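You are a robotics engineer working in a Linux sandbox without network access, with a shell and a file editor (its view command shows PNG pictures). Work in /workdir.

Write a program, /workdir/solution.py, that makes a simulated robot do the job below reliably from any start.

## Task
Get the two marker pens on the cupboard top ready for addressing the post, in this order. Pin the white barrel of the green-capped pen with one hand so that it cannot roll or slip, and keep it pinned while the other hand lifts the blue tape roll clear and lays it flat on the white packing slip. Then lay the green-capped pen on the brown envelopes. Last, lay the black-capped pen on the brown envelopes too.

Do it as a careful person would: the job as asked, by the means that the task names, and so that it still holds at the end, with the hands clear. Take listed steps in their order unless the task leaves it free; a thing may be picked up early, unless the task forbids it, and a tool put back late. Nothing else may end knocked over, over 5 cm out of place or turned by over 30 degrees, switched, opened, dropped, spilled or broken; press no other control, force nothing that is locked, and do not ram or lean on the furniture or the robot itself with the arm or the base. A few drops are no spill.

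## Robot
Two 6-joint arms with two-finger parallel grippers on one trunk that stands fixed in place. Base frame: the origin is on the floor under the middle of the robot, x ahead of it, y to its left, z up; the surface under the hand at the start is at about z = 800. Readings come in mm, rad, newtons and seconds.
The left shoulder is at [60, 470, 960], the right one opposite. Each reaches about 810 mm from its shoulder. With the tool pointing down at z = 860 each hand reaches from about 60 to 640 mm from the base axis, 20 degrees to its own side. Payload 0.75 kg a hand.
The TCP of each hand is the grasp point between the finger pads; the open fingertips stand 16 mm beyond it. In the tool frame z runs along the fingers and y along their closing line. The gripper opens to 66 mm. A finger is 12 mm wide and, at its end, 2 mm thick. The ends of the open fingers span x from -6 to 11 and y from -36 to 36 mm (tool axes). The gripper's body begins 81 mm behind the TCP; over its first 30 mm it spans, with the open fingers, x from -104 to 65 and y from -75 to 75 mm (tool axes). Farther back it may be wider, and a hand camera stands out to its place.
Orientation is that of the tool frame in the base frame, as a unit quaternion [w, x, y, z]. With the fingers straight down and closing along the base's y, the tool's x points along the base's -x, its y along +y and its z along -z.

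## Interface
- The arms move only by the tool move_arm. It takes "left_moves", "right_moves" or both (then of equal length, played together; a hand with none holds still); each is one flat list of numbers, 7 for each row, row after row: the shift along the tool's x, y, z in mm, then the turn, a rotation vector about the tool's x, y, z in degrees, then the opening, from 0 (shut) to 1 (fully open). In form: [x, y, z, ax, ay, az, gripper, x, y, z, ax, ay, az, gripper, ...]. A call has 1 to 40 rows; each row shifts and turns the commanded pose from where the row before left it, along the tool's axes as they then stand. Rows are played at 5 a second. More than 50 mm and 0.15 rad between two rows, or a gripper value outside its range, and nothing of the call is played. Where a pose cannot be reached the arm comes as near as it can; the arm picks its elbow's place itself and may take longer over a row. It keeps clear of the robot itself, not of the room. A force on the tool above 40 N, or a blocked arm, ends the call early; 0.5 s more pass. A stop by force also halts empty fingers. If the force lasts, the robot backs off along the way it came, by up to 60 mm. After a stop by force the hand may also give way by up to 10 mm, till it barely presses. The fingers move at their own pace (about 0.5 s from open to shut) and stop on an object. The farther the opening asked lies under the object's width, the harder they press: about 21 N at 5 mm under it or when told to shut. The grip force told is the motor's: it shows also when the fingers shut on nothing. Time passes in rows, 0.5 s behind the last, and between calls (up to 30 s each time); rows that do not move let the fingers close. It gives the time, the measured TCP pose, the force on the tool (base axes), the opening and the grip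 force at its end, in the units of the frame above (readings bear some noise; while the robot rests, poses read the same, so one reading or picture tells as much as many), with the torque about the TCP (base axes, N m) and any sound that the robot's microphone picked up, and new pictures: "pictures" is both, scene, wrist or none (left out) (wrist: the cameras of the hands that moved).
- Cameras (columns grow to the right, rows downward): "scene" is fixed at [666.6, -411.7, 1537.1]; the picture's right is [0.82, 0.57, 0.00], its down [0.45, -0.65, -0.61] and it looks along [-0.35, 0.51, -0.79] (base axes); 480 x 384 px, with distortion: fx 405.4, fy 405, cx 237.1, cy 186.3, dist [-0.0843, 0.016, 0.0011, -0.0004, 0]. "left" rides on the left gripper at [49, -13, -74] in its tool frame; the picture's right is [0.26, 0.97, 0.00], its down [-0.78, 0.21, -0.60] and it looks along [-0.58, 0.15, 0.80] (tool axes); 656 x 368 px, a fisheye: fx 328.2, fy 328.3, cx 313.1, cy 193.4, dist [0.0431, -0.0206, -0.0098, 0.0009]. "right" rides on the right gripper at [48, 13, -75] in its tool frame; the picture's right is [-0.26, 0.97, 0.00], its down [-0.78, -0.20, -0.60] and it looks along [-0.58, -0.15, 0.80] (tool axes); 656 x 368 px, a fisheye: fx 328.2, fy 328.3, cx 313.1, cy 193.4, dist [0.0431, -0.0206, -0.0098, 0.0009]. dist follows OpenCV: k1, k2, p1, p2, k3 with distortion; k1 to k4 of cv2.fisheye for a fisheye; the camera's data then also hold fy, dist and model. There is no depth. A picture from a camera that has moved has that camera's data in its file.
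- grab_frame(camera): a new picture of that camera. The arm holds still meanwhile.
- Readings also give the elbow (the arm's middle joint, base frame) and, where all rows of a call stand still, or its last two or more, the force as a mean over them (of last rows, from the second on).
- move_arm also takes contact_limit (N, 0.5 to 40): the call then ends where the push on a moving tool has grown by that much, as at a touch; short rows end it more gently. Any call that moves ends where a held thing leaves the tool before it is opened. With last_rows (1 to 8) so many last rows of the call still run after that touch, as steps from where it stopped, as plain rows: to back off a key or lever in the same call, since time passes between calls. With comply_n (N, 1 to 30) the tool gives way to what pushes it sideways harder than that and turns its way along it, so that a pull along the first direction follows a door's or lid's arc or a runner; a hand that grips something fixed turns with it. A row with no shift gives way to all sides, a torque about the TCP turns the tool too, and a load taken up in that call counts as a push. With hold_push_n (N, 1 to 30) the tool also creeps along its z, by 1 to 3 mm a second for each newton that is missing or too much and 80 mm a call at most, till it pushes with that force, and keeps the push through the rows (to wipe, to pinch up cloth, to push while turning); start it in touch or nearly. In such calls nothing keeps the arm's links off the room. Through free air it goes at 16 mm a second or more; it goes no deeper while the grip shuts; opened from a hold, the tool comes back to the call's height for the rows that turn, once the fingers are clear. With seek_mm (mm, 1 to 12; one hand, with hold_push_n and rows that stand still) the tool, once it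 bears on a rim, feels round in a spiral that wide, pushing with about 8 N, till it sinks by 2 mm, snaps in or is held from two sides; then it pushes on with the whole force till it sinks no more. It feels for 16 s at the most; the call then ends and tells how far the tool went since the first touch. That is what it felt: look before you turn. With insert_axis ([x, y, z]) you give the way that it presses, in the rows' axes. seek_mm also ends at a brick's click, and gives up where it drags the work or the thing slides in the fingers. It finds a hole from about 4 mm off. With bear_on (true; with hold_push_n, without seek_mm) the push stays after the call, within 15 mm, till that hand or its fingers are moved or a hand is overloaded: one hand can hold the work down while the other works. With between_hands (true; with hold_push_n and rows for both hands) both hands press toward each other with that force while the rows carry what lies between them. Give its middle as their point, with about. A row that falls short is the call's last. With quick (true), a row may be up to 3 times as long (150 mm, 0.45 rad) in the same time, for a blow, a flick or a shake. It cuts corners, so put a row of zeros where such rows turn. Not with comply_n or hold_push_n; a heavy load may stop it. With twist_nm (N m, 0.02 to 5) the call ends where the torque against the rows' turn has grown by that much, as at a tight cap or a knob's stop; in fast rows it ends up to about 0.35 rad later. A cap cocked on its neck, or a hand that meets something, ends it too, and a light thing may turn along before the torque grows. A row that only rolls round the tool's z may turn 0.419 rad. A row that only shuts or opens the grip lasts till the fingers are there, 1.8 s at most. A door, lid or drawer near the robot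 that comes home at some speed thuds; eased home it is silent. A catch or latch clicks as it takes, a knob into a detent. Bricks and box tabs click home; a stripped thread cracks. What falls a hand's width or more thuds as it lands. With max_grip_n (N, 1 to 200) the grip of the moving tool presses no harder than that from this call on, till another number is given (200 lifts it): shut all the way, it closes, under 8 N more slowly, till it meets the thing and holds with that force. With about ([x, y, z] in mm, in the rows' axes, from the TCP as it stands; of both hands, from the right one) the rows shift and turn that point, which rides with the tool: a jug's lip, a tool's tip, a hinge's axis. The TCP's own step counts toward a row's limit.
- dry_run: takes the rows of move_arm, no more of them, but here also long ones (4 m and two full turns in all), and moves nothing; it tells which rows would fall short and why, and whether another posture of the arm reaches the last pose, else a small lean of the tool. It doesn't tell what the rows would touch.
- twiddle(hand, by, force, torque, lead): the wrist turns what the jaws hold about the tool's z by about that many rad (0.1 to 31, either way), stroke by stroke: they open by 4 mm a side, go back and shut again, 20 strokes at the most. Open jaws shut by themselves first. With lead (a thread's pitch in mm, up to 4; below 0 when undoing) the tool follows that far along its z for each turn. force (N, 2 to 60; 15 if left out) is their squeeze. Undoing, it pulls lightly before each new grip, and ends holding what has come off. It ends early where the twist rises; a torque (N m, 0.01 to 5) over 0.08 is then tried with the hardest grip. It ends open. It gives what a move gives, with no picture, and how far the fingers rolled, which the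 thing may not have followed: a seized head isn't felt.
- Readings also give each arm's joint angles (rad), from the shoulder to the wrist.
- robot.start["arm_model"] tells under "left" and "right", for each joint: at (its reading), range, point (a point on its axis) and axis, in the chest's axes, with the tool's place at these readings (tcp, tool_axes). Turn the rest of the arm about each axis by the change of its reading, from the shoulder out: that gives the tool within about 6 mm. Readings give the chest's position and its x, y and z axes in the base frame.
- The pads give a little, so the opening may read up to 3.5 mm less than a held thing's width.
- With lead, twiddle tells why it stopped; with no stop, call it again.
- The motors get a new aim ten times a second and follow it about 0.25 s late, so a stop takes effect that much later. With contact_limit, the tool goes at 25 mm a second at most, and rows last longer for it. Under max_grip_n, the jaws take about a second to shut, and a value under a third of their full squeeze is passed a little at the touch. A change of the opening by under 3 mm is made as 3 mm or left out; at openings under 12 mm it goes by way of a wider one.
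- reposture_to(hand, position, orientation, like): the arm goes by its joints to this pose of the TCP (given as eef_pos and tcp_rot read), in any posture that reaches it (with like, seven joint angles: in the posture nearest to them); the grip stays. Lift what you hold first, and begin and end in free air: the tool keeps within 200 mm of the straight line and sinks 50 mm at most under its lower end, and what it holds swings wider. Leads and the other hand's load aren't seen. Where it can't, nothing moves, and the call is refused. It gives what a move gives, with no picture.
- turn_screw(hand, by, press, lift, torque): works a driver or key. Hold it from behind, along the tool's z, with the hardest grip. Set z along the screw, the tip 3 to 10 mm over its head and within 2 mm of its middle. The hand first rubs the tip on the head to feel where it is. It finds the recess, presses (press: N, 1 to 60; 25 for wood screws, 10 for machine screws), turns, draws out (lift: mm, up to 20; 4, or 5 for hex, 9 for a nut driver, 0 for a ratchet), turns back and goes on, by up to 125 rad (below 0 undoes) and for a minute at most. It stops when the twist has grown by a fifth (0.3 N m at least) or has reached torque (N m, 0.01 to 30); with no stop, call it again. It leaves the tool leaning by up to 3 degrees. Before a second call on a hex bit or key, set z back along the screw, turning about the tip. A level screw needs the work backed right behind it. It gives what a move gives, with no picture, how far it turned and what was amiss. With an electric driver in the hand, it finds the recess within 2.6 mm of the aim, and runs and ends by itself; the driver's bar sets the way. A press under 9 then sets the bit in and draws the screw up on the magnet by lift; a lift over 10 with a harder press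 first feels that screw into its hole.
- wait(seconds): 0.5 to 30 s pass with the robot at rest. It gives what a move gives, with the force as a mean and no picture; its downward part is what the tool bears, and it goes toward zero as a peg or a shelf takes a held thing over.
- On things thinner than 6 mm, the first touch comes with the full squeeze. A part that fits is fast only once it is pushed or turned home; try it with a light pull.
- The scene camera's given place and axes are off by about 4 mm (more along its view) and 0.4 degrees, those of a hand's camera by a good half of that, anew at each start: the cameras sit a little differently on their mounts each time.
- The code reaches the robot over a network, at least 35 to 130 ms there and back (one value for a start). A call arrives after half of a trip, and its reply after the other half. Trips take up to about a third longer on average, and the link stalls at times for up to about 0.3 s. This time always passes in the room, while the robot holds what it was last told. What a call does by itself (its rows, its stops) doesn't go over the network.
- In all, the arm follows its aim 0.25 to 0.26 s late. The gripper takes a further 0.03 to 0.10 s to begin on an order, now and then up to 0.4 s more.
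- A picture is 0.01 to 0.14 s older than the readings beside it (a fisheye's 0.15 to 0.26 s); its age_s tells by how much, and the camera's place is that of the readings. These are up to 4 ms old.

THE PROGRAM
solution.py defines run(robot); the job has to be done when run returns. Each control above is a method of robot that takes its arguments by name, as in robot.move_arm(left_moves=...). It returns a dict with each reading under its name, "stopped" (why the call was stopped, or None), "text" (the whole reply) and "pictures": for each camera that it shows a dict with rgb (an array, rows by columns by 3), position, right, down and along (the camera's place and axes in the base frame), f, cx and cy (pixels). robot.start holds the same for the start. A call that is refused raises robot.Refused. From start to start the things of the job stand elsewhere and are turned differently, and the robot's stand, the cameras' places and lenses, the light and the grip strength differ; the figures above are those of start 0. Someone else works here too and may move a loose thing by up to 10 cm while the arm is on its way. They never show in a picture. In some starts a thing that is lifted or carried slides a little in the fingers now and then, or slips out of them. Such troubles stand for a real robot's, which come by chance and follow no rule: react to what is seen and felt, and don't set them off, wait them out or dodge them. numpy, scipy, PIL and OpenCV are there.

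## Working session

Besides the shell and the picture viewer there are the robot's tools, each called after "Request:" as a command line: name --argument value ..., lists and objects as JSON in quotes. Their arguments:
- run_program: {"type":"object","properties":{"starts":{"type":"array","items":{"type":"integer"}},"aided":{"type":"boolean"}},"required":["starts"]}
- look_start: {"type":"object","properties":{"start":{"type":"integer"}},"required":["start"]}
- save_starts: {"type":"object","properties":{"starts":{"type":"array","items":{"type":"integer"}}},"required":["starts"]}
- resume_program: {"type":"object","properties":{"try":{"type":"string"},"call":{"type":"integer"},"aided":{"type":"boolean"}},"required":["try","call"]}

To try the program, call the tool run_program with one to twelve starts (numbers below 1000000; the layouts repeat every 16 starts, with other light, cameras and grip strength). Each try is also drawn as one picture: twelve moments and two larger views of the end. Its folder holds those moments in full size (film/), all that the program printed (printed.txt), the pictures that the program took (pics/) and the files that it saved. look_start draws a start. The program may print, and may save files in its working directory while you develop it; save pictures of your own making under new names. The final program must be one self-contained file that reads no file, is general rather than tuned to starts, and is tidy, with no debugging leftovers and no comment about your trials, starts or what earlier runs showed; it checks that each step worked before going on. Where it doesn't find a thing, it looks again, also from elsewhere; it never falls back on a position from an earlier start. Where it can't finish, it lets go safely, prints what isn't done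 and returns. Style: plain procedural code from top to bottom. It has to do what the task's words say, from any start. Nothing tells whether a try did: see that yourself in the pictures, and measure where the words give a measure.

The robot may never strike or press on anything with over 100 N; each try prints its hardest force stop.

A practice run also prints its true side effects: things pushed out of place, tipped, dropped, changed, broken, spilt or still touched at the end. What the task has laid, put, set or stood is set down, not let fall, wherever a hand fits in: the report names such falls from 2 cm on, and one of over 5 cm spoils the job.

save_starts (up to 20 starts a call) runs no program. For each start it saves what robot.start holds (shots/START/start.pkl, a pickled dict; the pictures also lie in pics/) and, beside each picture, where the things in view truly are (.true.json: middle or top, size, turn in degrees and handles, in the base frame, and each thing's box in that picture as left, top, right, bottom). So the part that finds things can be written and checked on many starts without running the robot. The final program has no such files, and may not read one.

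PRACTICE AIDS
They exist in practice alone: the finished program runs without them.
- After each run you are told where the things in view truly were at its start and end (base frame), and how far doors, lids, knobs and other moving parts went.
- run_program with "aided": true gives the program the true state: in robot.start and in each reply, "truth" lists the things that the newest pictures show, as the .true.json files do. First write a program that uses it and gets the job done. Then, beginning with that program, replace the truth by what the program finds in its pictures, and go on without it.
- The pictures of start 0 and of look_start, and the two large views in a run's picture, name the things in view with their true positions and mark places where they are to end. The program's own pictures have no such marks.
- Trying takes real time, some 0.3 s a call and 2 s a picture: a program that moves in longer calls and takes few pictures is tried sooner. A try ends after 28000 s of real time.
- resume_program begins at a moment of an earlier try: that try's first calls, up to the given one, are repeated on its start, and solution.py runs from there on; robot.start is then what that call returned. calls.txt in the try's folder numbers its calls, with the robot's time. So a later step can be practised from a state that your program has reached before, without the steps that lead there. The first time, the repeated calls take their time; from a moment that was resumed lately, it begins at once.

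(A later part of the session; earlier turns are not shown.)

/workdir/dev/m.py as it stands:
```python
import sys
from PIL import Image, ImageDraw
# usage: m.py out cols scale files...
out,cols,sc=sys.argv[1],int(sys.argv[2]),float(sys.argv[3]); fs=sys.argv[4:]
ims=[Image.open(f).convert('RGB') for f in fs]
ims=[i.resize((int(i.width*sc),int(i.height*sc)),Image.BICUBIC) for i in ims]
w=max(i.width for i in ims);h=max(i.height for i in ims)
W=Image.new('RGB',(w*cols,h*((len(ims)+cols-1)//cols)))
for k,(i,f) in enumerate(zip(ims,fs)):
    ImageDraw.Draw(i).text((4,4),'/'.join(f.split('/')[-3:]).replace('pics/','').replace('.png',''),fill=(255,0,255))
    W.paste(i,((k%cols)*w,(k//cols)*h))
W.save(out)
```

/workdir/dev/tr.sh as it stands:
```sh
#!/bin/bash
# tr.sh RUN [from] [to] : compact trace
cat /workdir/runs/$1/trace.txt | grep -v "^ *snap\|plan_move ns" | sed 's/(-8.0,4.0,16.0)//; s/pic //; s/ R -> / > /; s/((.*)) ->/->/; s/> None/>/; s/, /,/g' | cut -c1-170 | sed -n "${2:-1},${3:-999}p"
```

Request:
run_program --starts '[128,130,131,132,133,135,137,139,140,141,142,143]'

```text
start 128: the program ran to its end; ended at 398 s after 285 calls; force stops 0; side effects: none; picture: runs/011_start128/film.png
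truly, at the start (base frame, mm): marker pen middle [400.0, 39.0, 809.0], turned 90.0 degrees; masking tape middle [401.0, 98.0, 822.0], turned -89.0 degrees; packing slip middle [554.0, 229.0, 800.0], turned 1.0 degrees; bundle of envelopes middle [429.0, -128.0, 807.0], turned -7.0 degrees; marker pen middle [619.0, -43.0, 809.0], turned 101.0 degrees; sponge middle [440.0, -300.0, 816.0]; right packing cupboard door middle [307.0, -153.0, 640.0], turned to 0.0 degrees (shut 0.0, open 108.0); spray bottle trigger middle [680.0, -303.0, 1025.0], turned to -0.0 degrees (shut 0.0, open 20.0); spray bottle middle [680.0, -340.0, 935.0], turned -90.0 degrees
truly, at the end (base frame, mm): marker pen middle [424.0, -147.0, 823.0], turned 169.0 degrees; masking tape middle [552.0, 235.0, 813.0], turned -41.0 degrees; packing slip middle [555.0, 228.0, 800.0], turned 2.0 degrees; bundle of envelopes middle [427.0, -131.0, 807.0], turned -7.0 degrees; marker pen middle [427.0, -101.0, 823.0], turned -6.0 degrees; sponge middle [440.0, -300.0, 816.0]; right packing cupboard door middle [307.0, -153.0, 640.0], turned to 0.0 degrees (shut 0.0, open 108.0); left packing cupboard door middle [307.0, 393.0, 640.0], turned to 0.0 degrees (shut 0.0, open 108.0)
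truly, parts that move: right packing cupboard door turns from 0 (shut) to 108 (open) degrees: 0 at the start, 0 to 0 on the way, 0 at the end; spray bottle trigger turns from 0 (shut) to 20 (open) degrees: -0 at the start, -0 to -0 on the way, -0 at the end; left packing cupboard door turns from 0 (shut) to 108 (open) degrees: 0 at the start, 0 to 0 on the way, 0 at the end
All done.

start 130: the program ran to its end; ended at 440 s after 299 calls; force stops 0; side effects: none; picture: runs/011_start130/film.png
truly, at the start (base frame, mm): marker pen middle [400.0, 39.0, 809.0], turned 90.0 degrees; masking tape middle [401.0, 98.0, 822.0], turned -89.0 degrees; packing slip middle [476.0, 228.0, 800.0], turned -49.0 degrees; bundle of envelopes middle [445.0, -166.0, 807.0], turned 2.0 degrees; marker pen middle [604.0, 99.0, 809.0], turned -98.0 degrees; sponge middle [440.0, -300.0, 816.0]; right packing cupboard door middle [307.0, -153.0, 640.0], turned to 0.0 degrees (shut 0.0, open 108.0); spray bottle trigger middle [680.0, -303.0, 1025.0], turned to -0.0 degrees (shut 0.0, open 20.0); spray bottle middle [680.0, -340.0, 935.0], turned -90.0 degrees
truly, at the end (base frame, mm): marker pen middle [431.0, -149.0, 823.0], turned 8.0 degrees; masking tape middle [475.0, 238.0, 813.0], turned -58.0 degrees; packing slip middle [476.0, 228.0, 800.0], turned -49.0 degrees; bundle of envelopes middle [445.0, -166.0, 807.0], turned 2.0 degrees; marker pen middle [439.0, -196.0, 823.0], turned -176.0 degrees; sponge middle [440.0, -300.0, 816.0]; right packing cupboard door middle [307.0, -153.0, 640.0], turned to 0.0 degrees (shut 0.0, open 108.0); left packing cupboard door middle [307.0, 393.0, 640.0], turned to 0.0 degrees (shut 0.0, open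 108.0)
truly, parts that move: right packing cupboard door turns from 0 (shut) to 108 (open) degrees: 0 at the start, 0 to 0 on the way, 0 at the end; spray bottle trigger turns from 0 (shut) to 20 (open) degrees: -0 at the start, -0 to -0 on the way, -0 at the end; left packing cupboard door turns from 0 (shut) to 108 (open) degrees: 0 at the start, 0 to 0 on the way, 0 at the end
All done.

start 131: the program ran to its end; ended at 578 s after 357 calls; force stops 0; side effects: none; picture: runs/011_start131/film.png
truly, at the start (base frame, mm): marker pen middle [400.0, 39.0, 809.0], turned 90.0 degrees; masking tape middle [400.0, 98.0, 823.0], turned -90.0 degrees; packing slip middle [432.0, 218.0, 800.0], turned -31.0 degrees; bundle of envelopes middle [456.0, -165.0, 807.0], turned 3.0 degrees; marker pen middle [573.0, 52.0, 809.0], turned -7.0 degrees; sponge middle [440.0, -300.0, 816.0]; right packing cupboard door middle [307.0, -153.0, 640.0], turned to 0.0 degrees (shut 0.0, open 108.0); spray bottle trigger middle [680.0, -303.0, 1025.0], turned to -0.0 degrees (shut 0.0, open 20.0); packing tape roll middle [720.0, 356.0, 872.0], turned -90.0 degrees; spray bottle middle [680.0, -340.0, 935.0], turned -90.0 degrees; left packing cupboard door middle [307.0, 393.0, 640.0], turned to 0.0 degrees (shut 0.0, open 108.0); packing tape roll middle [720.0, 356.0, 824.0], turned -90.0 degrees
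truly, at the end (base frame, mm): marker pen middle [440.0, -157.0, 822.0], turned 8.0 degrees; masking tape middle [436.0, 222.0, 813.0], turned -86.0 degrees; packing slip middle [432.0, 218.0, 800.0], turned -30.0 degrees; bundle of envelopes middle [457.0, -165.0, 807.0], turned 3.0 degrees; marker pen middle [351.0, 44.0, 808.0], turned -160.0 degrees; sponge middle [440.0, -300.0, 816.0]; right packing cupboard door middle [307.0, -153.0, 640.0], turned to 0.0 degrees (shut 0.0, open 108.0); left packing cupboard door middle [307.0, 393.0, 640.0], turned to 0.0 degrees (shut 0.0, open 108.0)
truly, parts that move: right packing cupboard door turns from 0 (shut) to 108 (open) degrees: 0 at the start, 0 to 0 on the way, 0 at the end; spray bottle trigger turns from 0 (shut) to 20 (open) degrees: -0 at the start, -0 to -0 on the way, -0 at the end; left packing cupboard door turns from 0 (shut) to 108 (open) degrees: 0 at the start, 0 to 0 on the way, 0 at the end
The black-capped pen slipped out of the fingers.
Stopped: the black-capped pen could not be reached or set down on the envelopes.
Not done: lay the black-capped pen on the envelopes.

start 132: the program ran to its end; ended at 403 s after 295 calls; force stops 0; side effects: none; picture: runs/011_start132/film.png
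truly, at the start (base frame, mm): marker pen middle [400.0, 39.0, 809.0], turned 90.0 degrees; masking tape middle [401.0, 98.0, 822.0], turned -89.0 degrees; packing slip middle [462.0, 258.0, 800.0], turned 117.0 degrees; bundle of envelopes middle [472.0, -137.0, 807.0], turned 24.0 degrees; marker pen middle [591.0, 105.0, 809.0], turned -150.0 degrees; sponge middle [440.0, -300.0, 816.0]; packing tape roll middle [720.0, 356.0, 872.0], turned -90.0 degrees; packing tape roll middle [720.0, 356.0, 824.0], turned -90.0 degrees; packing tape roll middle [720.0, 468.0, 872.0], turned -90.0 degrees; packing tape roll middle [720.0, 468.0, 824.0], turned -90.0 degrees; left packing cupboard door middle [307.0, 393.0, 640.0], turned to 0.0 degrees (shut 0.0, open 108.0); right packing cupboard door middle [307.0, -153.0, 640.0], turned to 0.0 degrees (shut 0.0, open 108.0)
truly, at the end (base frame, mm): marker pen middle [477.0, -159.0, 823.0], turned 21.0 degrees; masking tape middle [466.0, 268.0, 813.0], turned -54.0 degrees; packing slip middle [462.0, 258.0, 800.0], turned 117.0 degrees; bundle of envelopes middle [472.0, -137.0, 807.0], turned 24.0 degrees; marker pen middle [463.0, -107.0, 823.0], turned -154.0 degrees; sponge middle [440.0, -300.0, 816.0]; right packing cupboard door middle [307.0, -153.0, 640.0], turned to 0.0 degrees (shut 0.0, open 108.0); left packing cupboard door middle [307.0, 393.0, 640.0], turned to 0.0 degrees (shut 0.0, open 108.0)
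truly, parts that move: left packing cupboard door turns from 0 (shut) to 108 (open) degrees: 0 at the start, 0 to 0 on the way, 0 at the end; right packing cupboard door turns from 0 (shut) to 108 (open) degrees: 0 at the start, 0 to 0 on the way, 0 at the end; spray bottle trigger turns from 0 (shut) to 20 (open) degrees: -0 at the start, -0 to -0 on the way, -0 at the end
All done.

start 133: the program ran to its end; ended at 309 s after 227 calls; force stops 0; side effects: none; picture: runs/011_start133/film.png
truly, at the start (base frame, mm): marker pen middle [400.0, -11.0, 809.0], turned 90.0 degrees; masking tape middle [401.0, 48.0, 822.0], turned -89.0 degrees; packing slip middle [528.0, 159.0, 800.0], turned -152.0 degrees; bundle of envelopes middle [434.0, -186.0, 807.0], turned 172.0 degrees; marker pen middle [584.0, -59.0, 809.0], turned -162.0 degrees; sponge middle [440.0, -350.0, 816.0]; right packing cupboard door middle [307.0, -203.0, 640.0], turned to 0.0 degrees (shut 0.0, open 108.0); spray bottle trigger middle [680.0, -353.0, 1025.0], turned to -0.0 degrees (shut 0.0, open 20.0); left packing cupboard door middle [307.0, 343.0, 640.0], turned to 0.0 degrees (shut 0.0, open 108.0); spray bottle middle [680.0, -390.0, 935.0], turned -90.0 degrees
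truly, at the end (base frame, mm): marker pen middle [433.0, -166.0, 823.0], turned 171.0 degrees; masking tape middle [527.0, 164.0, 813.0], turned -72.0 degrees; packing slip middle [528.0, 159.0, 800.0], turned -152.0 degrees; bundle of envelopes middle [434.0, -186.0, 807.0], turned 172.0 degrees; marker pen middle [424.0, -204.0, 823.0], turned 173.0 degrees; sponge middle [440.0, -350.0, 816.0]; right packing cupboard door middle [307.0, -203.0, 640.0], turned to 0.0 degrees (shut 0.0, open 108.0); left packing cupboard door middle [307.0, 343.0, 640.0], turned to 0.0 degrees (shut 0.0, open 108.0)
truly, parts that move: right packing cupboard door turns from 0 (shut) to 108 (open) degrees: 0 at the start, 0 to 0 on the way, 0 at the end; spray bottle trigger turns from 0 (shut) to 20 (open) degrees: -0 at the start, -0 to -0 on the way, -0 at the end; left packing cupboard door turns from 0 (shut) to 108 (open) degrees: 0 at the start, 0 to 0 on the way, 0 at the end
All done.

start 135: the program ran to its end; ended at 325 s after 238 calls; force stops 0; side effects: none; picture: runs/011_start135/film.png
truly, at the start (base frame, mm): marker pen middle [400.0, 39.0, 809.0], turned 90.0 degrees; masking tape middle [401.0, 98.0, 822.0], turned -89.0 degrees; packing slip middle [568.0, 284.0, 800.0], turned 74.0 degrees; bundle of envelopes middle [506.0, -128.0, 807.0], turned 174.0 degrees; marker pen middle [549.0, 60.0, 809.0], turned -111.0 degrees; sponge middle [440.0, -300.0, 816.0]; right packing cupboard door middle [307.0, -153.0, 640.0], turned to 0.0 degrees (shut 0.0, open 108.0); spray bottle trigger middle [680.0, -303.0, 1025.0], turned to -0.0 degrees (shut 0.0, open 20.0); packing tape roll middle [720.0, 356.0, 872.0], turned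 -90.0 degrees; left packing cupboard door middle [307.0, 393.0, 640.0], turned to 0.0 degrees (shut 0.0, open 108.0); packing tape roll middle [720.0, 356.0, 824.0], turned -90.0 degrees; spray bottle middle [680.0, -340.0, 935.0], turned -90.0 degrees
truly, at the end (base frame, mm): marker pen middle [505.0, -115.0, 823.0], turned -4.0 degrees; masking tape middle [568.0, 281.0, 813.0], turned -38.0 degrees; packing slip middle [569.0, 283.0, 800.0], turned 74.0 degrees; bundle of envelopes middle [507.0, -127.0, 807.0], turned 174.0 degrees; marker pen middle [525.0, -168.0, 823.0], turned 170.0 degrees; sponge middle [440.0, -300.0, 816.0]; right packing cupboard door middle [307.0, -153.0, 640.0], turned to 0.0 degrees (shut 0.0, open 108.0); left packing cupboard door middle [307.0, 393.0, 640.0], turned to 0.0 degrees (shut 0.0, open 108.0)
truly, parts that move: right packing cupboard door turns from 0 (shut) to 108 (open) degrees: 0 at the start, 0 to 0 on the way, 0 at the end; spray bottle trigger turns from 0 (shut) to 20 (open) degrees: -0 at the start, -0 to -0 on the way, -0 at the end; left packing cupboard door turns from 0 (shut) to 108 (open) degrees: 0 at the start, 0 to 0 on the way, 0 at the end
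All done.

start 137: the program ran to its end; ended at 320 s after 218 calls; force stops 0; side effects: none; picture: runs/011_start137/film.png
truly, at the start (base frame, mm): marker pen middle [450.0, -111.0, 809.0], turned 90.0 degrees; masking tape middle [451.0, -52.0, 822.0], turned -89.0 degrees; packing slip middle [463.0, 152.0, 800.0], turned -20.0 degrees; bundle of envelopes middle [500.0, -291.0, 807.0], turned -169.0 degrees; marker pen middle [707.0, -172.0, 809.0], turned -21.0 degrees; sponge middle [490.0, -450.0, 816.0]
truly, at the end (base frame, mm): marker pen middle [493.0, -303.0, 823.0], turned 11.0 degrees; masking tape middle [455.0, 151.0, 813.0], turned -96.0 degrees; packing slip middle [463.0, 152.0, 800.0], turned -20.0 degrees; bundle of envelopes middle [499.0, -291.0, 807.0], turned -169.0 degrees; marker pen middle [490.0, -260.0, 823.0], turned 6.0 degrees; left packing cupboard door middle [357.0, 243.0, 640.0], turned to 0.0 degrees (shut 0.0, open 108.0); right packing cupboard door middle [357.0, -303.0, 640.0], turned to 0.0 degrees (shut 0.0, open 108.0); sponge middle [490.0, -450.0, 816.0]
truly, parts that move: left packing cupboard door turns from 0 (shut) to 108 (open) degrees: 0 at the start, 0 to 0 on the way, 0 at the end; right packing cupboard door turns from 0 (shut) to 108 (open) degrees: 0 at the start, 0 to 0 on the way, 0 at the end; spray bottle trigger turns from 0 (shut) to 20 (open) degrees: -0 at the start, -0 to -0 on the way, -0 at the end
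All done.

start 139: the program ran to its end; ended at 498 s after 335 calls; force stops 0; side effects: none; picture: runs/011_start139/film.png
truly, at the start (base frame, mm): marker pen middle [400.0, -11.0, 809.0], turned 90.0 degrees; masking tape middle [401.0, 48.0, 822.0], turned -89.0 degrees; packing slip middle [521.0, 252.0, 800.0], turned 67.0 degrees; bundle of envelopes middle [536.0, -141.0, 807.0], turned -108.0 degrees; marker pen middle [534.0, 60.0, 809.0], turned -63.0 degrees; sponge middle [440.0, -350.0, 816.0]; right packing cupboard door middle [307.0, -203.0, 640.0], turned to 0.0 degrees (shut 0.0, open 108.0); packing tape roll middle [720.0, 306.0, 872.0], turned -90.0 degrees; left packing cupboard door middle [307.0, 343.0, 640.0], turned to 0.0 degrees (shut 0.0, open 108.0); packing tape roll middle [720.0, 306.0, 824.0], turned -90.0 degrees; packing tape roll middle [720.0, 418.0, 872.0], turned -90.0 degrees; spray bottle trigger middle [680.0, -353.0, 1025.0], turned to -0.0 degrees (shut 0.0, open 20.0); packing tape roll middle [720.0, 418.0, 824.0], turned -90.0 degrees
truly, at the end (base frame, mm): marker pen middle [516.0, -142.0, 823.0], turned 73.0 degrees; masking tape middle [517.0, 256.0, 813.0], turned -61.0 degrees; packing slip middle [521.0, 252.0, 800.0], turned 67.0 degrees; bundle of envelopes middle [536.0, -141.0, 807.0], turned -108.0 degrees; marker pen middle [559.0, -153.0, 823.0], turned -107.0 degrees; sponge middle [440.0, -350.0, 816.0]; right packing cupboard door middle [307.0, -203.0, 640.0], turned to 0.0 degrees (shut 0.0, open 108.0); left packing cupboard door middle [307.0, 343.0, 640.0], turned to 0.0 degrees (shut 0.0, open 108.0)
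truly, parts that move: right packing cupboard door turns from 0 (shut) to 108 (open) degrees: 0 at the start, 0 to 0 on the way, 0 at the end; left packing cupboard door turns from 0 (shut) to 108 (open) degrees: 0 at the start, 0 to 0 on the way, 0 at the end; spray bottle trigger turns from 0 (shut) to 20 (open) degrees: -0 at the start, -0 to -0 on the way, -0 at the end
All done.

start 140: the program ran to its end; ended at 466 s after 325 calls; force stops 0; side effects: none; picture: runs/011_start140/film.png
truly, at the start (base frame, mm): marker pen middle [400.0, 39.0, 809.0], turned 90.0 degrees; masking tape middle [401.0, 98.0, 822.0], turned -89.0 degrees; packing slip middle [415.0, 260.0, 800.0], turned 153.0 degrees; bundle of envelopes middle [557.0, -100.0, 807.0], turned 101.0 degrees; marker pen middle [601.0, 124.0, 809.0], turned -159.0 degrees; sponge middle [440.0, -300.0, 816.0]; right packing cupboard door middle [307.0, -153.0, 640.0], turned to 0.0 degrees (shut 0.0, open 108.0)
truly, at the end (base frame, mm): marker pen middle [540.0, -101.0, 823.0], turned 95.0 degrees; masking tape middle [420.0, 269.0, 813.0], turned -44.0 degrees; packing slip middle [415.0, 260.0, 800.0], turned 153.0 degrees; bundle of envelopes middle [554.0, -101.0, 807.0], turned 101.0 degrees; marker pen middle [593.0, -113.0, 823.0], turned 99.0 degrees; sponge middle [440.0, -300.0, 816.0]; right packing cupboard door middle [307.0, -153.0, 640.0], turned to 0.0 degrees (shut 0.0, open 108.0); left packing cupboard door middle [307.0, 393.0, 640.0], turned to 0.0 degrees (shut 0.0, open 108.0)
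truly, parts that move: right packing cupboard door turns from 0 (shut) to 108 (open) degrees: 0 at the start, 0 to 0 on the way, 0 at the end; left packing cupboard door turns from 0 (shut) to 108 (open) degrees: 0 at the start, 0 to 0 on the way, 0 at the end; spray bottle trigger turns from 0 (shut) to 20 (open) degrees: -0 at the start, -0 to -0 on the way, -0 at the end
The black-capped pen slipped out of the fingers.
All done.

start 141: the program ran to its end; ended at 479 s after 347 calls; force stops 0; side effects: none; picture: runs/011_start141/film.png
truly, at the start (base frame, mm): marker pen middle [400.0, 39.0, 809.0], turned 90.0 degrees; masking tape middle [401.0, 98.0, 822.0], turned -89.0 degrees; packing slip middle [404.0, 377.0, 800.0], turned 35.0 degrees; bundle of envelopes middle [501.0, -139.0, 807.0], turned 3.0 degrees; marker pen middle [517.0, 103.0, 809.0], turned 76.0 degrees; sponge middle [440.0, -300.0, 816.0]; right packing cupboard door middle [307.0, -153.0, 640.0], turned to 0.0 degrees (shut 0.0, open 108.0); spray bottle trigger middle [680.0, -303.0, 1025.0], turned to -0.0 degrees (shut 0.0, open 20.0); spray bottle middle [680.0, -340.0, 935.0], turned -90.0 degrees; packing tape roll middle [720.0, 356.0, 872.0], turned -90.0 degrees
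truly, at the end (base frame, mm): marker pen middle [492.0, -116.0, 823.0], turned 5.0 degrees; masking tape middle [405.0, 375.0, 813.0], turned -18.0 degrees; packing slip middle [404.0, 377.0, 800.0], turned 35.0 degrees; bundle of envelopes middle [501.0, -139.0, 807.0], turned 3.0 degrees; marker pen middle [491.0, -162.0, 823.0], turned 5.0 degrees; sponge middle [440.0, -300.0, 816.0]; right packing cupboard door middle [307.0, -153.0, 640.0], turned to 0.0 degrees (shut 0.0, open 108.0); left packing cupboard door middle [307.0, 393.0, 640.0], turned to 0.0 degrees (shut 0.0, open 108.0)
truly, parts that move: right packing cupboard door turns from 0 (shut) to 108 (open) degrees: 0 at the start, 0 to 0 on the way, 0 at the end; spray bottle trigger turns from 0 (shut) to 20 (open) degrees: -0 at the start, -0 to -0 on the way, -0 at the end; left packing cupboard door turns from 0 (shut) to 108 (open) degrees: 0 at the start, 0 to 0 on the way, 0 at the end
The tape roll slipped out of the fingers.
All done.

start 142: the program ran to its end; ended at 432 s after 295 calls; force stops 0; side effects: none; picture: runs/011_start142/film.png
truly, at the start (base frame, mm): marker pen middle [400.0, 39.0, 809.0], turned 90.0 degrees; masking tape middle [401.0, 98.0, 822.0], turned -89.0 degrees; packing slip middle [552.0, 288.0, 800.0], turned -149.0 degrees; bundle of envelopes middle [489.0, -127.0, 807.0], turned 176.0 degrees; marker pen middle [570.0, -10.0, 809.0], turned -23.0 degrees; sponge middle [440.0, -300.0, 816.0]; packing tape roll middle [720.0, 356.0, 872.0], turned -90.0 degrees; right packing cupboard door middle [307.0, -153.0, 640.0], turned to 0.0 degrees (shut 0.0, open 108.0); packing tape roll middle [720.0, 356.0, 824.0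], turned -90.0 degrees; packing tape roll middle [720.0, 468.0, 872.0], turned -90.0 degrees; packing tape roll middle [720.0, 468.0, 824.0], turned -90.0 degrees; spray bottle trigger middle [680.0, -303.0, 1025.0], turned to -0.0 degrees (shut 0.0, open 20.0); left packing cupboard door middle [307.0, 393.0, 640.0], turned to 0.0 degrees (shut 0.0, open 108.0); spray bottle middle [680.0, -340.0, 935.0], turned -90.0 degrees; packing tape roll middle [720.0, 580.0, 872.0], turned -90.0 degrees
truly, at the end (base frame, mm): marker pen middle [468.0, -103.0, 823.0], turned -2.0 degrees; masking tape middle [550.0, 291.0, 813.0], turned -46.0 degrees; packing slip middle [552.0, 288.0, 800.0], turned -149.0 degrees; bundle of envelopes middle [489.0, -127.0, 807.0], turned 176.0 degrees; marker pen middle [484.0, -158.0, 823.0], turned -5.0 degrees; sponge middle [440.0, -300.0, 816.0]; right packing cupboard door middle [307.0, -153.0, 640.0], turned to 0.0 degrees (shut 0.0, open 108.0); left packing cupboard door middle [307.0, 393.0, 640.0], turned to 0.0 degrees (shut 0.0, open 108.0)
truly, parts that move: right packing cupboard door turns from 0 (shut) to 108 (open) degrees: 0 at the start, 0 to 0 on the way, 0 at the end; spray bottle trigger turns from 0 (shut) to 20 (open) degrees: -0 at the start, -0 to -0 on the way, -0 at the end; left packing cupboard door turns from 0 (shut) to 108 (open) degrees: 0 at the start, 0 to 0 on the way, 0 at the end
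All done.

start 143: the program ran to its end; ended at 417 s after 302 calls; force stops 0; side effects: none; picture: runs/011_start143/film.png
truly, at the start (base frame, mm): marker pen middle [450.0, 89.0, 809.0], turned 90.0 degrees; masking tape middle [451.0, 148.0, 822.0], turned -89.0 degrees; packing slip middle [570.0, 401.0, 800.0], turned -101.0 degrees; bundle of envelopes middle [510.0, -100.0, 807.0], turned 0.0 degrees; marker pen middle [601.0, 84.0, 809.0], turned 15.0 degrees; sponge middle [490.0, -250.0, 816.0]; right packing cupboard door middle [357.0, -103.0, 640.0], turned to 0.0 degrees (shut 0.0, open 108.0); spray bottle trigger middle [730.0, -253.0, 1025.0], turned to -0.0 degrees (shut 0.0, open 20.0); packing tape roll middle [770.0, 406.0, 872.0], turned -90.0 degrees; left packing cupboard door middle [357.0, 443.0, 640.0], turned to 0.0 degrees (shut 0.0, open 108.0)
truly, at the end (base frame, mm): marker pen middle [524.0, -123.0, 823.0], turned -1.0 degrees; masking tape middle [567.0, 410.0, 813.0], turned -9.0 degrees; packing slip middle [567.0, 401.0, 800.0], turned -101.0 degrees; bundle of envelopes middle [512.0, -99.0, 807.0], turned 0.0 degrees; marker pen middle [518.0, -81.0, 823.0], turned 0.0 degrees; sponge middle [490.0, -250.0, 816.0]; right packing cupboard door middle [357.0, -103.0, 640.0], turned to 0.0 degrees (shut 0.0, open 108.0)
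truly, parts that move: right packing cupboard door turns from 0 (shut) to 108 (open) degrees: 0 at the start, 0 to 0 on the way, 0 at the end; spray bottle trigger turns from 0 (shut) to 20 (open) degrees: -0 at the start, -0 to -0 on the way, -0 at the end; left packing cupboard door turns from 0 (shut) to 108 (open) degrees: 0 at the start, 0 to 0 on the way, 0 at the end
All done.
```

```bash
cd /workdir; dev/tr.sh 011_start131 | awk '/^lay_pen black/{f=1} f' | grep -v "creep\|grip "
```

```text
lay_pen black {
 plan_move right black -> (11.8,[right off-55 turn0 pitch36 slant[20,6] <[444,-202,823] y0>])  (1s)
 plan_move left black -> (2.5,[left off0 turn0 pitch29 slant[0,0] <[401,-32,809] y340>])  (0s)
 plan_move right black -> (8.6,[right off-55 turn0 pitch36 slant[20,6] <[401,-67,809] y0>])  (1s)
 travel right [230,-200,1020] > @[228.8,-201.4,1023.4] [180,0,0] F[7,10,4] w65.5 t231 #168
 take black [left off0 turn0 pitch29 slant[0,0] <[401,-32,809] y340>] {
  travel left [565,57,921] > @[563.8,54.2,919.0] [-8,28,0] F[-22,21,-2] w66.0 t240 #171
  search black [576,42,809] 170.0  -> <[580,66,813] y352 s0.92> 
  fit black <[580,66,813] y352 s0.92> -> <[581,67,805] y351 a0.90> 
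   search black [581,67,809] 22.0 [-10,0,10] (6.1) -> <[577,63,809] y351 s0.91> 
   fit black <[577,63,809] y351 s0.91> -> <[577,62,802] y350 a0.91> 
  confirm left black -> True 
  press_down left 2 -> 815.9 @[570.7,61.1,815.9] [-10,30,0] F[1,-2,8] w46.0 t260 #182
 } take -> True 
 bring black [left off0 turn0 pitch29 slant[0,0] <[401,-32,809] y340>] {
  carry left [394,-30,863] > True @[392.6,-28.7,868.7] [-20,29,0] F[-1,3,-8] w15.6 t289 #208
  press_down left 2 -> 820.6 @[394.7,-29.9,820.6] [-20,29,0] F[-3,4,7] w15.6 t306 #218
 } bring -> True 
 plan_move right black -> (1.9,[right off0 turn0 pitch10 slant[0,0] <[459,-202,823] y0>])  (0s)
 travel left [230,200,1020] > @[229.4,199.4,1020.0] [180,0,0] F[9,-12,3] w65.5 t327 #230
 take black [right off0 turn0 pitch10 slant[0,0] <[459,-202,823] y0>] {
  travel right [419,-53,919] > @[421.1,-53.0,916.5] [340,10,0] F[14,15,-3] w65.5 t336 #234
  search black [401,-32,809] 170.0  -> <[405,-40,813] y340 s0.79> 
  fit black <[405,-40,813] y340 s0.79> -> <[407,-39,809] y337 a0.79> 
   search black [407,-39,809] 22.0 [-10,0,10] (5.9) -> <[399,-39,809] y337 s0.62> 
   fit black <[399,-39,809] y337 s0.62> -> <[402,-38,806] y338 a0.77> 
  confirm right black -> True 
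  press_down right 2 -> 818.2 @[396.7,-35.1,818.2] [338,10,0] F[1,1,7] w45.5 t356 #246
 } take -> True 
 bring black [right off0 turn0 pitch10 slant[0,0] <[459,-202,823] y0>] envelopes {
   STOP #267 stopped in row 7 (right hand): the held thing left the tool; the commanded pose is now the measured one
  carry right [455,-202,869] > False @[438.9,-151.1,874.7] [360,10,1] F[0,0,0] w0.0 t381 #267
  find black [439,-151,800] {
   travel right [230,-200,1020] > @[227.8,-199.8,1024.6] [180,0,0] F[4,8,5] w66.0 t391 #272
   search black [439,-151,800] 220.0 (0.0) -> <[353,51,809] y200 s0.50> 
   travel right [371,-175,972] > @[370.5,-175.2,969.6] [220,-4,0] F[14,13,3] w66.0 t397 #277
   search black [439,-151,800] 220.0  -> <[343,-17,801] y124 s0.37> 
   search black [439,-151,800] 220.0 (0.0) -> <[353,51,809] y200 s0.51> 
   travel right [371,-196,972] > @[368.9,-194.0,973.4] [218,-4,0] F[13,12,2] w66.0 t401 #280
   search black [439,-151,800] 220.0  -> <[357,-37,801] y304 s0.43> 
   search black [439,-151,800] 220.0 (0.0) -> <[353,51,809] y200 s0.51> 
   travel right [375,-83,972] > @[375.0,-82.9,972.0] [228,-4,0] F[-12,-16,-5] w66.0 t408 #284
   search black [439,-151,800] 220.0  -> <[373,35,801] y196 s0.73> 
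   fit black <[373,35,801] y196 s0.73> -> <[369,37,798] y194 a0.69> 
  } find -> 
 } bring -> False 
 plan_move right black -> (2.6,[right off0 turn180 pitch10 slant[0,0] <[459,-202,823] y180>])  (1s)
 take black [right off0 turn180 pitch10 slant[0,0] <[459,-202,823] y180>] {
  travel right [395,30,919] > @[393.7,28.6,919.2] [374,9,0] F[-11,-21,-2] w66.0 t419 #288
  search black [369,37,809] 170.0  -> <[361,41,813] y196 s0.47> 
  find black [369,37,809] {
   travel right [230,-200,1020] > @[229.6,-200.6,1021.3] [180,0,0] F[1,0,7] w66.0 t431 #293
   search black [369,37,809] 220.0 (0.0) -> <[353,53,809] y200 s0.51> 
   travel left [316,67,985] > @[316.1,66.7,984.5] [126,0,0] F[-11,17,-6] w65.5 t436 #297
   search black [369,37,809] 220.0  -> <[359,57,813] y196 s0.87> 
   fit black <[359,57,813] y196 s0.87> -> <[359,56,806] y196 a0.73> 
  } find -> 
 } take -> False 
 plan_move right black -> (3.0,[right off0 turn180 pitch10 slant[0,0] <[459,-202,823] y180>])  (1s)
 travel left [230,200,1020] > @[228.9,201.0,1020.2] [180,0,0] F[10,-12,2] w65.5 t444 #301
 take black [right off0 turn180 pitch10 slant[0,0] <[459,-202,823] y180>] {
  travel right [385,50,919] > @[379.4,36.9,918.8] [376,9,0] F[-16,-27,-4] w66.0 t453 #304
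  search black [359,56,809] 170.0  -> <[363,42,801] y196 s0.46> 
  find black [359,56,809] {
   travel right [230,-200,1020] > @[229.4,-200.5,1022.3] [180,0,0] F[1,0,7] w66.0 t465 #309
   search black [359,56,809] 220.0 (0.0) -> <[353,54,809] y200 s0.51> 
  } find -> 
 } take -> False 
 plan_move right black -> (2.4,[right off0 turn180 pitch10 slant[0,0] <[459,-202,823] y180>])  (1s)
 take black [right off0 turn180 pitch10 slant[0,0] <[459,-202,823] y180>] {
  travel right [381,31,919] > @[383.0,32.4,919.8] [380,10,0] F[6,9,6] w66.0 t476 #313
  search black [355,35,809] 170.0  -> <[361,39,813] y196 s0.47> 
  find black [355,35,809] {
   travel right [230,-200,1020] > @[229.8,-200.2,1019.3] [180,0,0] F[-1,-2,2] w66.0 t489 #318
   search black [355,35,809] 220.0 (0.0) -> <[353,55,809] y200 s0.51> 
   travel left [302,66,985] > @[302.6,65.4,984.8] [124,0,0] F[-10,18,-4] w65.5 t494 #322
   search black [355,35,809] 220.0  -> <[359,57,813] y196 s0.73> 
   fit black <[359,57,813] y196 s0.73> -> <[358,56,807] y195 a0.77> 
  } find -> 
 } take -> False 
 plan_move right black -> (2.9,[right off0 turn180 pitch10 slant[0,0] <[459,-202,823] y180>])  (1s)
 travel left [230,200,1020] > @[230.3,200.7,1019.3] [180,0,0] F[8,-13,3] w65.5 t502 #326
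 take black [right off0 turn180 pitch10 slant[0,0] <[459,-202,823] y180>] {
  travel right [385,49,919] > @[381.8,37.8,920.0] [376,9,0] F[-11,-19,-2] w66.0 t511 #329
  search black [358,56,809] 170.0  -> <[360,42,813] y196 s0.48> 
  find black [358,56,809] {
   travel right [230,-200,1020] > @[228.2,-201.6,1022.6] [180,0,0] F[7,10,5] w66.0 t522 #333
   search black [358,56,809] 220.0 (0.0) -> <[354,54,809] y200 s0.50> 
  } find -> 
 } take -> False 
 plan_move right black -> (2.4,[right off0 turn180 pitch10 slant[0,0] <[459,-202,823] y180>])  (0s)
 take black [right off0 turn180 pitch10 slant[0,0] <[459,-202,823] y180>] {
  travel right [383,30,919] > @[384.5,31.7,923.2] [381,10,0] F[4,6,7] w66.0 t533 #337
  search black [356,34,809] 170.0  -> <[362,40,813] y196 s0.47> 
  find black [356,34,809] {
   travel right [230,-200,1020] > @[228.8,-201.9,1024.6] [180,0,-1] F[5,6,6] w66.0 t545 #341
   search black [356,34,809] 220.0 (0.0) -> <[354,54,809] y200 s0.50> 
   travel left [304,65,985] > @[303.9,63.9,984.9] [124,0,0] F[-10,17,-5] w65.5 t550 #345
   search black [356,34,809] 220.0  -> <[358,58,813] y196 s0.73> 
   fit black <[358,58,813] y196 s0.73> -> <[358,56,809] y195 a0.77> 
  } find -> 
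 } take -> False 
 plan_move right black -> (2.9,[right off0 turn180 pitch10 slant[0,0] <[459,-202,823] y180>])  (1s)
 travel left [230,200,1020] > @[229.8,200.5,1019.7] [180,0,0] F[7,-13,2] w65.5 t557 #349
 take black [right off0 turn180 pitch10 slant[0,0] <[459,-202,823] y180>] {
  travel right [384,50,919] > @[379.6,39.4,918.0] [376,10,0] F[-8,-13,-1] w66.0 t567 #352
  search black [358,56,809] 170.0  -> <[360,42,813] y196 s0.49> 
  find black [358,56,809] {
   travel right [230,-200,1020] > @[229.5,-202.3,1027.2] [180,0,-1] F[1,-1,2] w66.0 t578 #356
   search black [358,56,809] 220.0 (0.0) -> <[354,54,809] y200 s0.51> 
  } find -> 
 } take -> False 
withdraw  {
} withdraw -> 
```

```bash
cd /workdir; P=runs/011_start131/pics; ls $P | grep png | tail -26 | tr '\n' ' '; F=$(ls $P/*.png | tail -3); python dev/m.py dev/v.png 2 1 $(ls $P/*right.png | tail -2) $(ls $P/*left.png | tail -1) $(ls $P/*scene.png | tail -1)
```

```text
193_right.png 201_left.png 207_left.png 270_right.png 277_right.png 311_scene.png 316_right.png 317_scene.png 319_right.png 320_scene.png 323_right.png 327_right.png 333_scene.png 337_left.png 344_right.png 350_scene.png 354_right.png 359_scene.png 363_left.png 370_right.png 375_scene.png 379_right.png 383_scene.png 387_left.png 394_right.png 399_scene.png 
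```

View /workdir/dev/v.png

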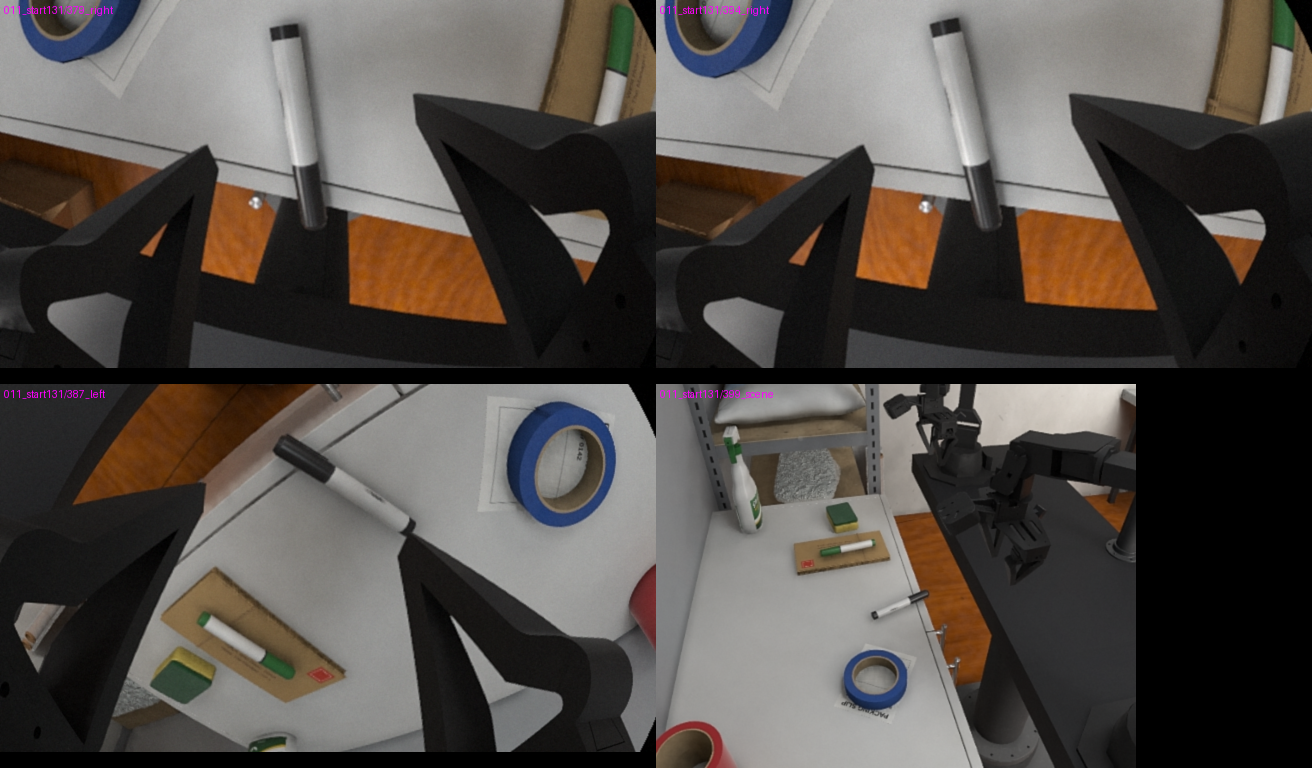

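```bash
cd /workdir; for r in runs/011_*; do n=$(basename $r); echo "== $n"; grep -E "^ *take |\} take -> False|\} bring -> False|rests_on_envelopes.*False|tape_miss ->|has_moved -> True|calibrate|STOP|SOUND|confirm.*False|^ +find " $r/trace.txt | grep -v "^ find" | sed 's/slant/s/; s/pitch/p/; s/turn/t/; s/, /,/g' | cut -c1-110; done
```

```text
== 011_start128
 take green [right off-36 t0 p20 s[0,0] ] {
 take tape [left off47 t90 p30 s[165,0] <[558,218,812] y180>] {
 calibrate <[408,84,822] y0 s0.83> <[395,101,822] y0 a0.91 l9> -> None 
  } has_moved -> True 
  } has_moved -> True 
  calibrate <[550,232,812] y0 s0.96> <[552,229,812] y0> -> None 
 } tape_miss -> 3.1 
 calibrate <[430,-129,807] y172 s0.85> <[422,-125,807] y176 s0.80> -> None 
 take green [right off0 t0 p20 s[0,0] <[424,-145,823] y172>] {
 take black [right off0 t180 p-39 s[-30,6] <[426,-94,823] y356>] {
 rests_on_envelopes black -> False 
 take black [right off0 t0 p10 s[0,0] <[423,-105,823] y356>] {
== 011_start130
 take green [right off-36 t0 p20 s[0,0] ] {
 take tape [left off47 t-90 p0 s[90,0] <[470,238,812] y120>] {
 calibrate <[394,102,822] y0 s0.90> <[404,102,825] y0 a0.90 l13> -> None 
  calibrate <[472,247,812] y0 s0.96> <[475,238,812] y0> -> None 
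 } tape_miss -> 9.0 
 calibrate <[446,-166,807] y4 s0.86> <[442,-168,807] y0 s0.80> -> None 
 take green [right off0 t180 p-20 s[0,0] <[443,-149,823] y4>] {
 take black [left off0 t0 p29 s[10,6] <[400,3,809] y280>] {
 take black [right off0 t180 p10 s[0,0] <[440,-199,823] y0>] {
  confirm right black -> False 
 } take -> False 
 take black [right off0 t180 p10 s[0,0] <[440,-199,823] y0>] {
 } take -> False 
 take black [right off0 t0 p-20 s[0,0] <[440,-199,823] y180>] {
== 011_start131
 take green [right off-36 t0 p20 s[0,0] ] {
 take tape [left off47 t90 p0 s[75,0] <[434,226,812] y75>] {
 calibrate <[402,110,822] y0 s0.79> <[402,108,817] y0 a0.90 l8> -> None 
  calibrate <[438,228,812] y0 s0.99> <[434,225,812] y0> -> None 
 } tape_miss -> 5.5 
 calibrate <[452,-149,807] y4 s0.77> <[460,-183,807] y0 s0.77> -> None 
 take green [right off0 t180 p-20 s[0,0] <[455,-148,823] y4>] {
 take black [left off0 t0 p29 s[0,0] <[401,-32,809] y340>] {
 take black [right off0 t0 p10 s[0,0] <[459,-202,823] y0>] {
   STOP #267 stopped in row 7 (right hand): the held thing left the tool; the commanded pose is now the measur
  find black [439,-151,800] {
 } bring -> False 
 take black [right off0 t180 p10 s[0,0] <[459,-202,823] y180>] {
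  find black [369,37,809] {
 } take -> False 
 take black [right off0 t180 p10 s[0,0] <[459,-202,823] y180>] {
  find black [359,56,809] {
 } take -> False 
 take black [right off0 t180 p10 s[0,0] <[459,-202,823] y180>] {
  find black [355,35,809] {
 } take -> False 
 take black [right off0 t180 p10 s[0,0] <[459,-202,823] y180>] {
  find black [358,56,809] {
 } take -> False 
 take black [right off0 t180 p10 s[0,0] <[459,-202,823] y180>] {
  find black [356,34,809] {
 } take -> False 
 take black [right off0 t180 p10 s[0,0] <[459,-202,823] y180>] {
  find black [358,56,809] {
 } take -> False 
== 011_start132
 take green [right off-36 t0 p20 s[0,0] ] {
 take tape [left off47 t-90 p0 s[90,0] <[464,266,812] y120>] {
 calibrate <[402,102,822] y0 s0.89> <[404,99,821] y0 a0.92 l12> -> None 
  calibrate <[469,274,812] y0 s0.97> <[465,264,812] y0> -> None 
 } tape_miss -> 10.1 
 calibrate <[471,-140,807] y24 s0.87> <[479,-130,807] y24 s0.83> -> None 
 take green [right off0 t180 p-20 s[0,0] <[483,-152,823] y24>] {
 take black [left off0 t180 p29 s[-10,-6] <[401,-28,809] y180>] {
 take black [right off0 t0 p-10 s[0,0] <[462,-105,823] y208>] {
== 011_start133
 take green [right off-36 t0 p20 s[0,0] ] {
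 take tape [left off47 t-90 p-20 s[135,0] <[526,158,812] y150>] {
 calibrate <[400,44,822] y0 s0.83> <[403,46,819] y0 a0.92 l11> -> None 
  calibrate <[527,164,812] y0 s0.97> <[528,159,812] y0> -> None 
 } tape_miss -> 4.4 
 calibrate <[434,-187,807] y172 s0.89> <[424,-181,807] y172 s0.72> -> None 
 take green [right off0 t0 p10 s[0,0] <[432,-166,823] y172>] {
 take black [right off0 t180 p29 s[0,0] <[422,-211,823] y172>] {
== 011_start135
 take green [right off-36 t0 p20 s[0,0] ] {
 take tape [left off47 t90 p30 s[165,0] <[572,282,812] y210>] {
 calibrate <[408,100,822] y0 s0.79> <[410,103,828] y0 a0.93 l11> -> None 
  calibrate <[573,281,812] y0 s0.99> <[573,284,812] y0> -> None 
 } tape_miss -> 2.8 
 calibrate <[513,-117,807] y176 s0.79> <[519,-131,807] y172 s0.80> -> None 
 take green [right off0 t180 p-30 s[0,0] <[517,-106,823] y356>] {
 take black [right off45 t0 p-30 s[-10,6] <[518,-155,823] y172>] {
== 011_start137
 take green [right off-36 t0 p20 s[0,0] ] {
 take tape [left off47 t90 p-20 s[75,0] <[458,156,812] y75>] {
 calibrate <[446,-44,822] y0 s0.63> <[454,-46,828] y0 a0.92 l15> -> None 
  calibrate <[454,155,812] y0 s0.97> <[462,155,812] y0> -> None 
 } tape_miss -> 8.4 
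 calibrate <[498,-275,807] y12 s0.71> <[500,-293,807] y12 s0.87> -> None 
 take green [right off0 t180 p-20 s[0,0] <[503,-301,823] y12>] {
 take black [right off-30 t0 p36 s[10,6] <[490,-258,823] y12>] {
== 011_start139
 take green [right off-36 t0 p20 s[0,0] ] {
 take tape [left off47 t-90 p0 s[90,0] <[520,252,812] y120>] {
 calibrate <[402,44,822] y0 s0.84> <[397,43,819] y0 a0.91 l11> -> None 
  calibrate <[515,253,812] y0 s0.96> <[518,252,812] y0> -> None 
 } tape_miss -> 3.0 
 calibrate <[535,-145,807] y72 s0.84> <[533,-151,807] y72 s0.71> -> None 
 take green [right off0 t0 p20 s[0,0] <[517,-142,823] y72>] {
  confirm right green -> False 
 } take -> False 
 take green [right off0 t0 p20 s[0,0] <[517,-142,823] y72>] {
  find green [391,-9,809] {
 } take -> False 
 take green [right off0 t0 p20 s[0,0] <[517,-142,823] y72>] {
 take black [left off0 t180 p-30 s[0,0] <[396,-84,809] y300>] {
 take black [right off0 t180 p10 s[0,0] <[563,-153,823] y252>] {
== 011_start140
 take green [right off-36 t0 p20 s[0,0] ] {
 take tape [left off47 t-90 p0 s[90,0] <[420,268,812] y120>] {
 calibrate <[408,110,822] y0 s0.69> <[408,102,825] y0 a0.92 l11> -> None 
  calibrate <[426,273,812] y0 s0.98> <[420,264,812] y0> -> None 
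 } tape_miss -> 10.9 
 calibrate <[559,-87,807] y100 s0.87> <[563,-101,807] y108 s0.64> -> None 
 take green [right off0 t0 p20 s[0,0] <[537,-98,823] y100>] {
 take black [left off0 t180 p29 s[-10,0] <[395,-67,809] y160>] {
 take black [right off-15 t0 p10 s[0,0] <[587,-113,823] y104>] {
   STOP #260 stopped in row 1 (right hand): the held thing left the tool; the commanded pose is now the measur
  find black [412,-74,800] {
 } bring -> False 
 take black [right off-15 t0 p10 s[0,0] <[587,-113,823] y104>] {
  find black [587,-115,823] {
== 011_start141
 take green [right off-36 t0 p20 s[0,0] ] {
 take tape [left off47 t-90 p0 s[90,0] <[406,372,812] y135>] {
 calibrate <[404,98,822] y0 s0.72> <[402,98,832] y0 a0.89 l14> -> None 
   STOP #66 stopped in row 7 (left hand): the held thing left the tool; the commanded pose is now the measured
  find tape [388,266,800] {
 } bring -> False 
 take tape [left off47 t90 p0 s[30,0] <[405,372,812] y30>] {
  confirm left tape -> False 
 } take -> False 
 take tape [left off47 t-90 p0 s[0,0] <[405,372,812] y0>] {
 } take -> False 
 take tape [left off47 t90 p0 s[0,0] <[405,372,812] y0>] {
  calibrate <[406,370,812] y0 s0.99> <[405,372,812] y0> -> None 
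 } tape_miss -> 2.4 
 calibrate <[502,-131,807] y4 s0.80> <[502,-139,807] y4 s0.74> -> None 
 take green [right off0 t180 p-20 s[0,0] <[501,-117,823] y4>] {
 take black [left off0 t180 p10 s[0,6] <[397,36,809] y80>] {
 take black [right off0 t180 p-20 s[0,0] <[500,-163,823] y4>] {
== 011_start142
 take green [right off-36 t0 p20 s[0,0] ] {
 take tape [left off47 t-90 p0 s[90,0] <[550,292,812] y135>] {
 calibrate <[398,106,822] y0 s0.72> <[397,106,816] y0 a0.93 l9> -> None 
  calibrate <[547,297,812] y0 s0.82> <[550,292,812] y0> -> None 
 } tape_miss -> 5.6 
 calibrate <[475,-114,807] y176 s0.51> <[487,-136,807] y172 s0.80> -> None 
 take green [right off0 t180 p-20 s[0,0] <[482,-108,823] y356>] {
 take black [left off-15 t0 p36 s[0,0] <[403,3,809] y0>] {
 take black [right off0 t0 p10 s[0,0] <[484,-160,823] y352>] {
== 011_start143
 take green [right off-36 t0 p30 s[0,0] ] {
 take tape [left off47 t-90 p0 s[105,0] <[576,402,812] y180>] {
 calibrate <[458,152,822] y0 s0.79> <[447,156,811] y0 a0.92 l7> -> None 
  calibrate <[567,415,812] y0 s0.99> <[570,404,812] y0> -> None 
 } tape_miss -> 11.4 
 calibrate <[514,-93,807] y0 s0.79> <[524,-103,807] y0 s0.80> -> None 
 take green [right off-15 t180 p-30 s[-10,0] <[519,-116,823] y0>] {
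 take black [left off0 t0 p29 s[-10,-6] <[449,23,809] y20>] {
 take black [right off0 t0 p29 s[0,0] <[517,-74,823] y0>] {
```

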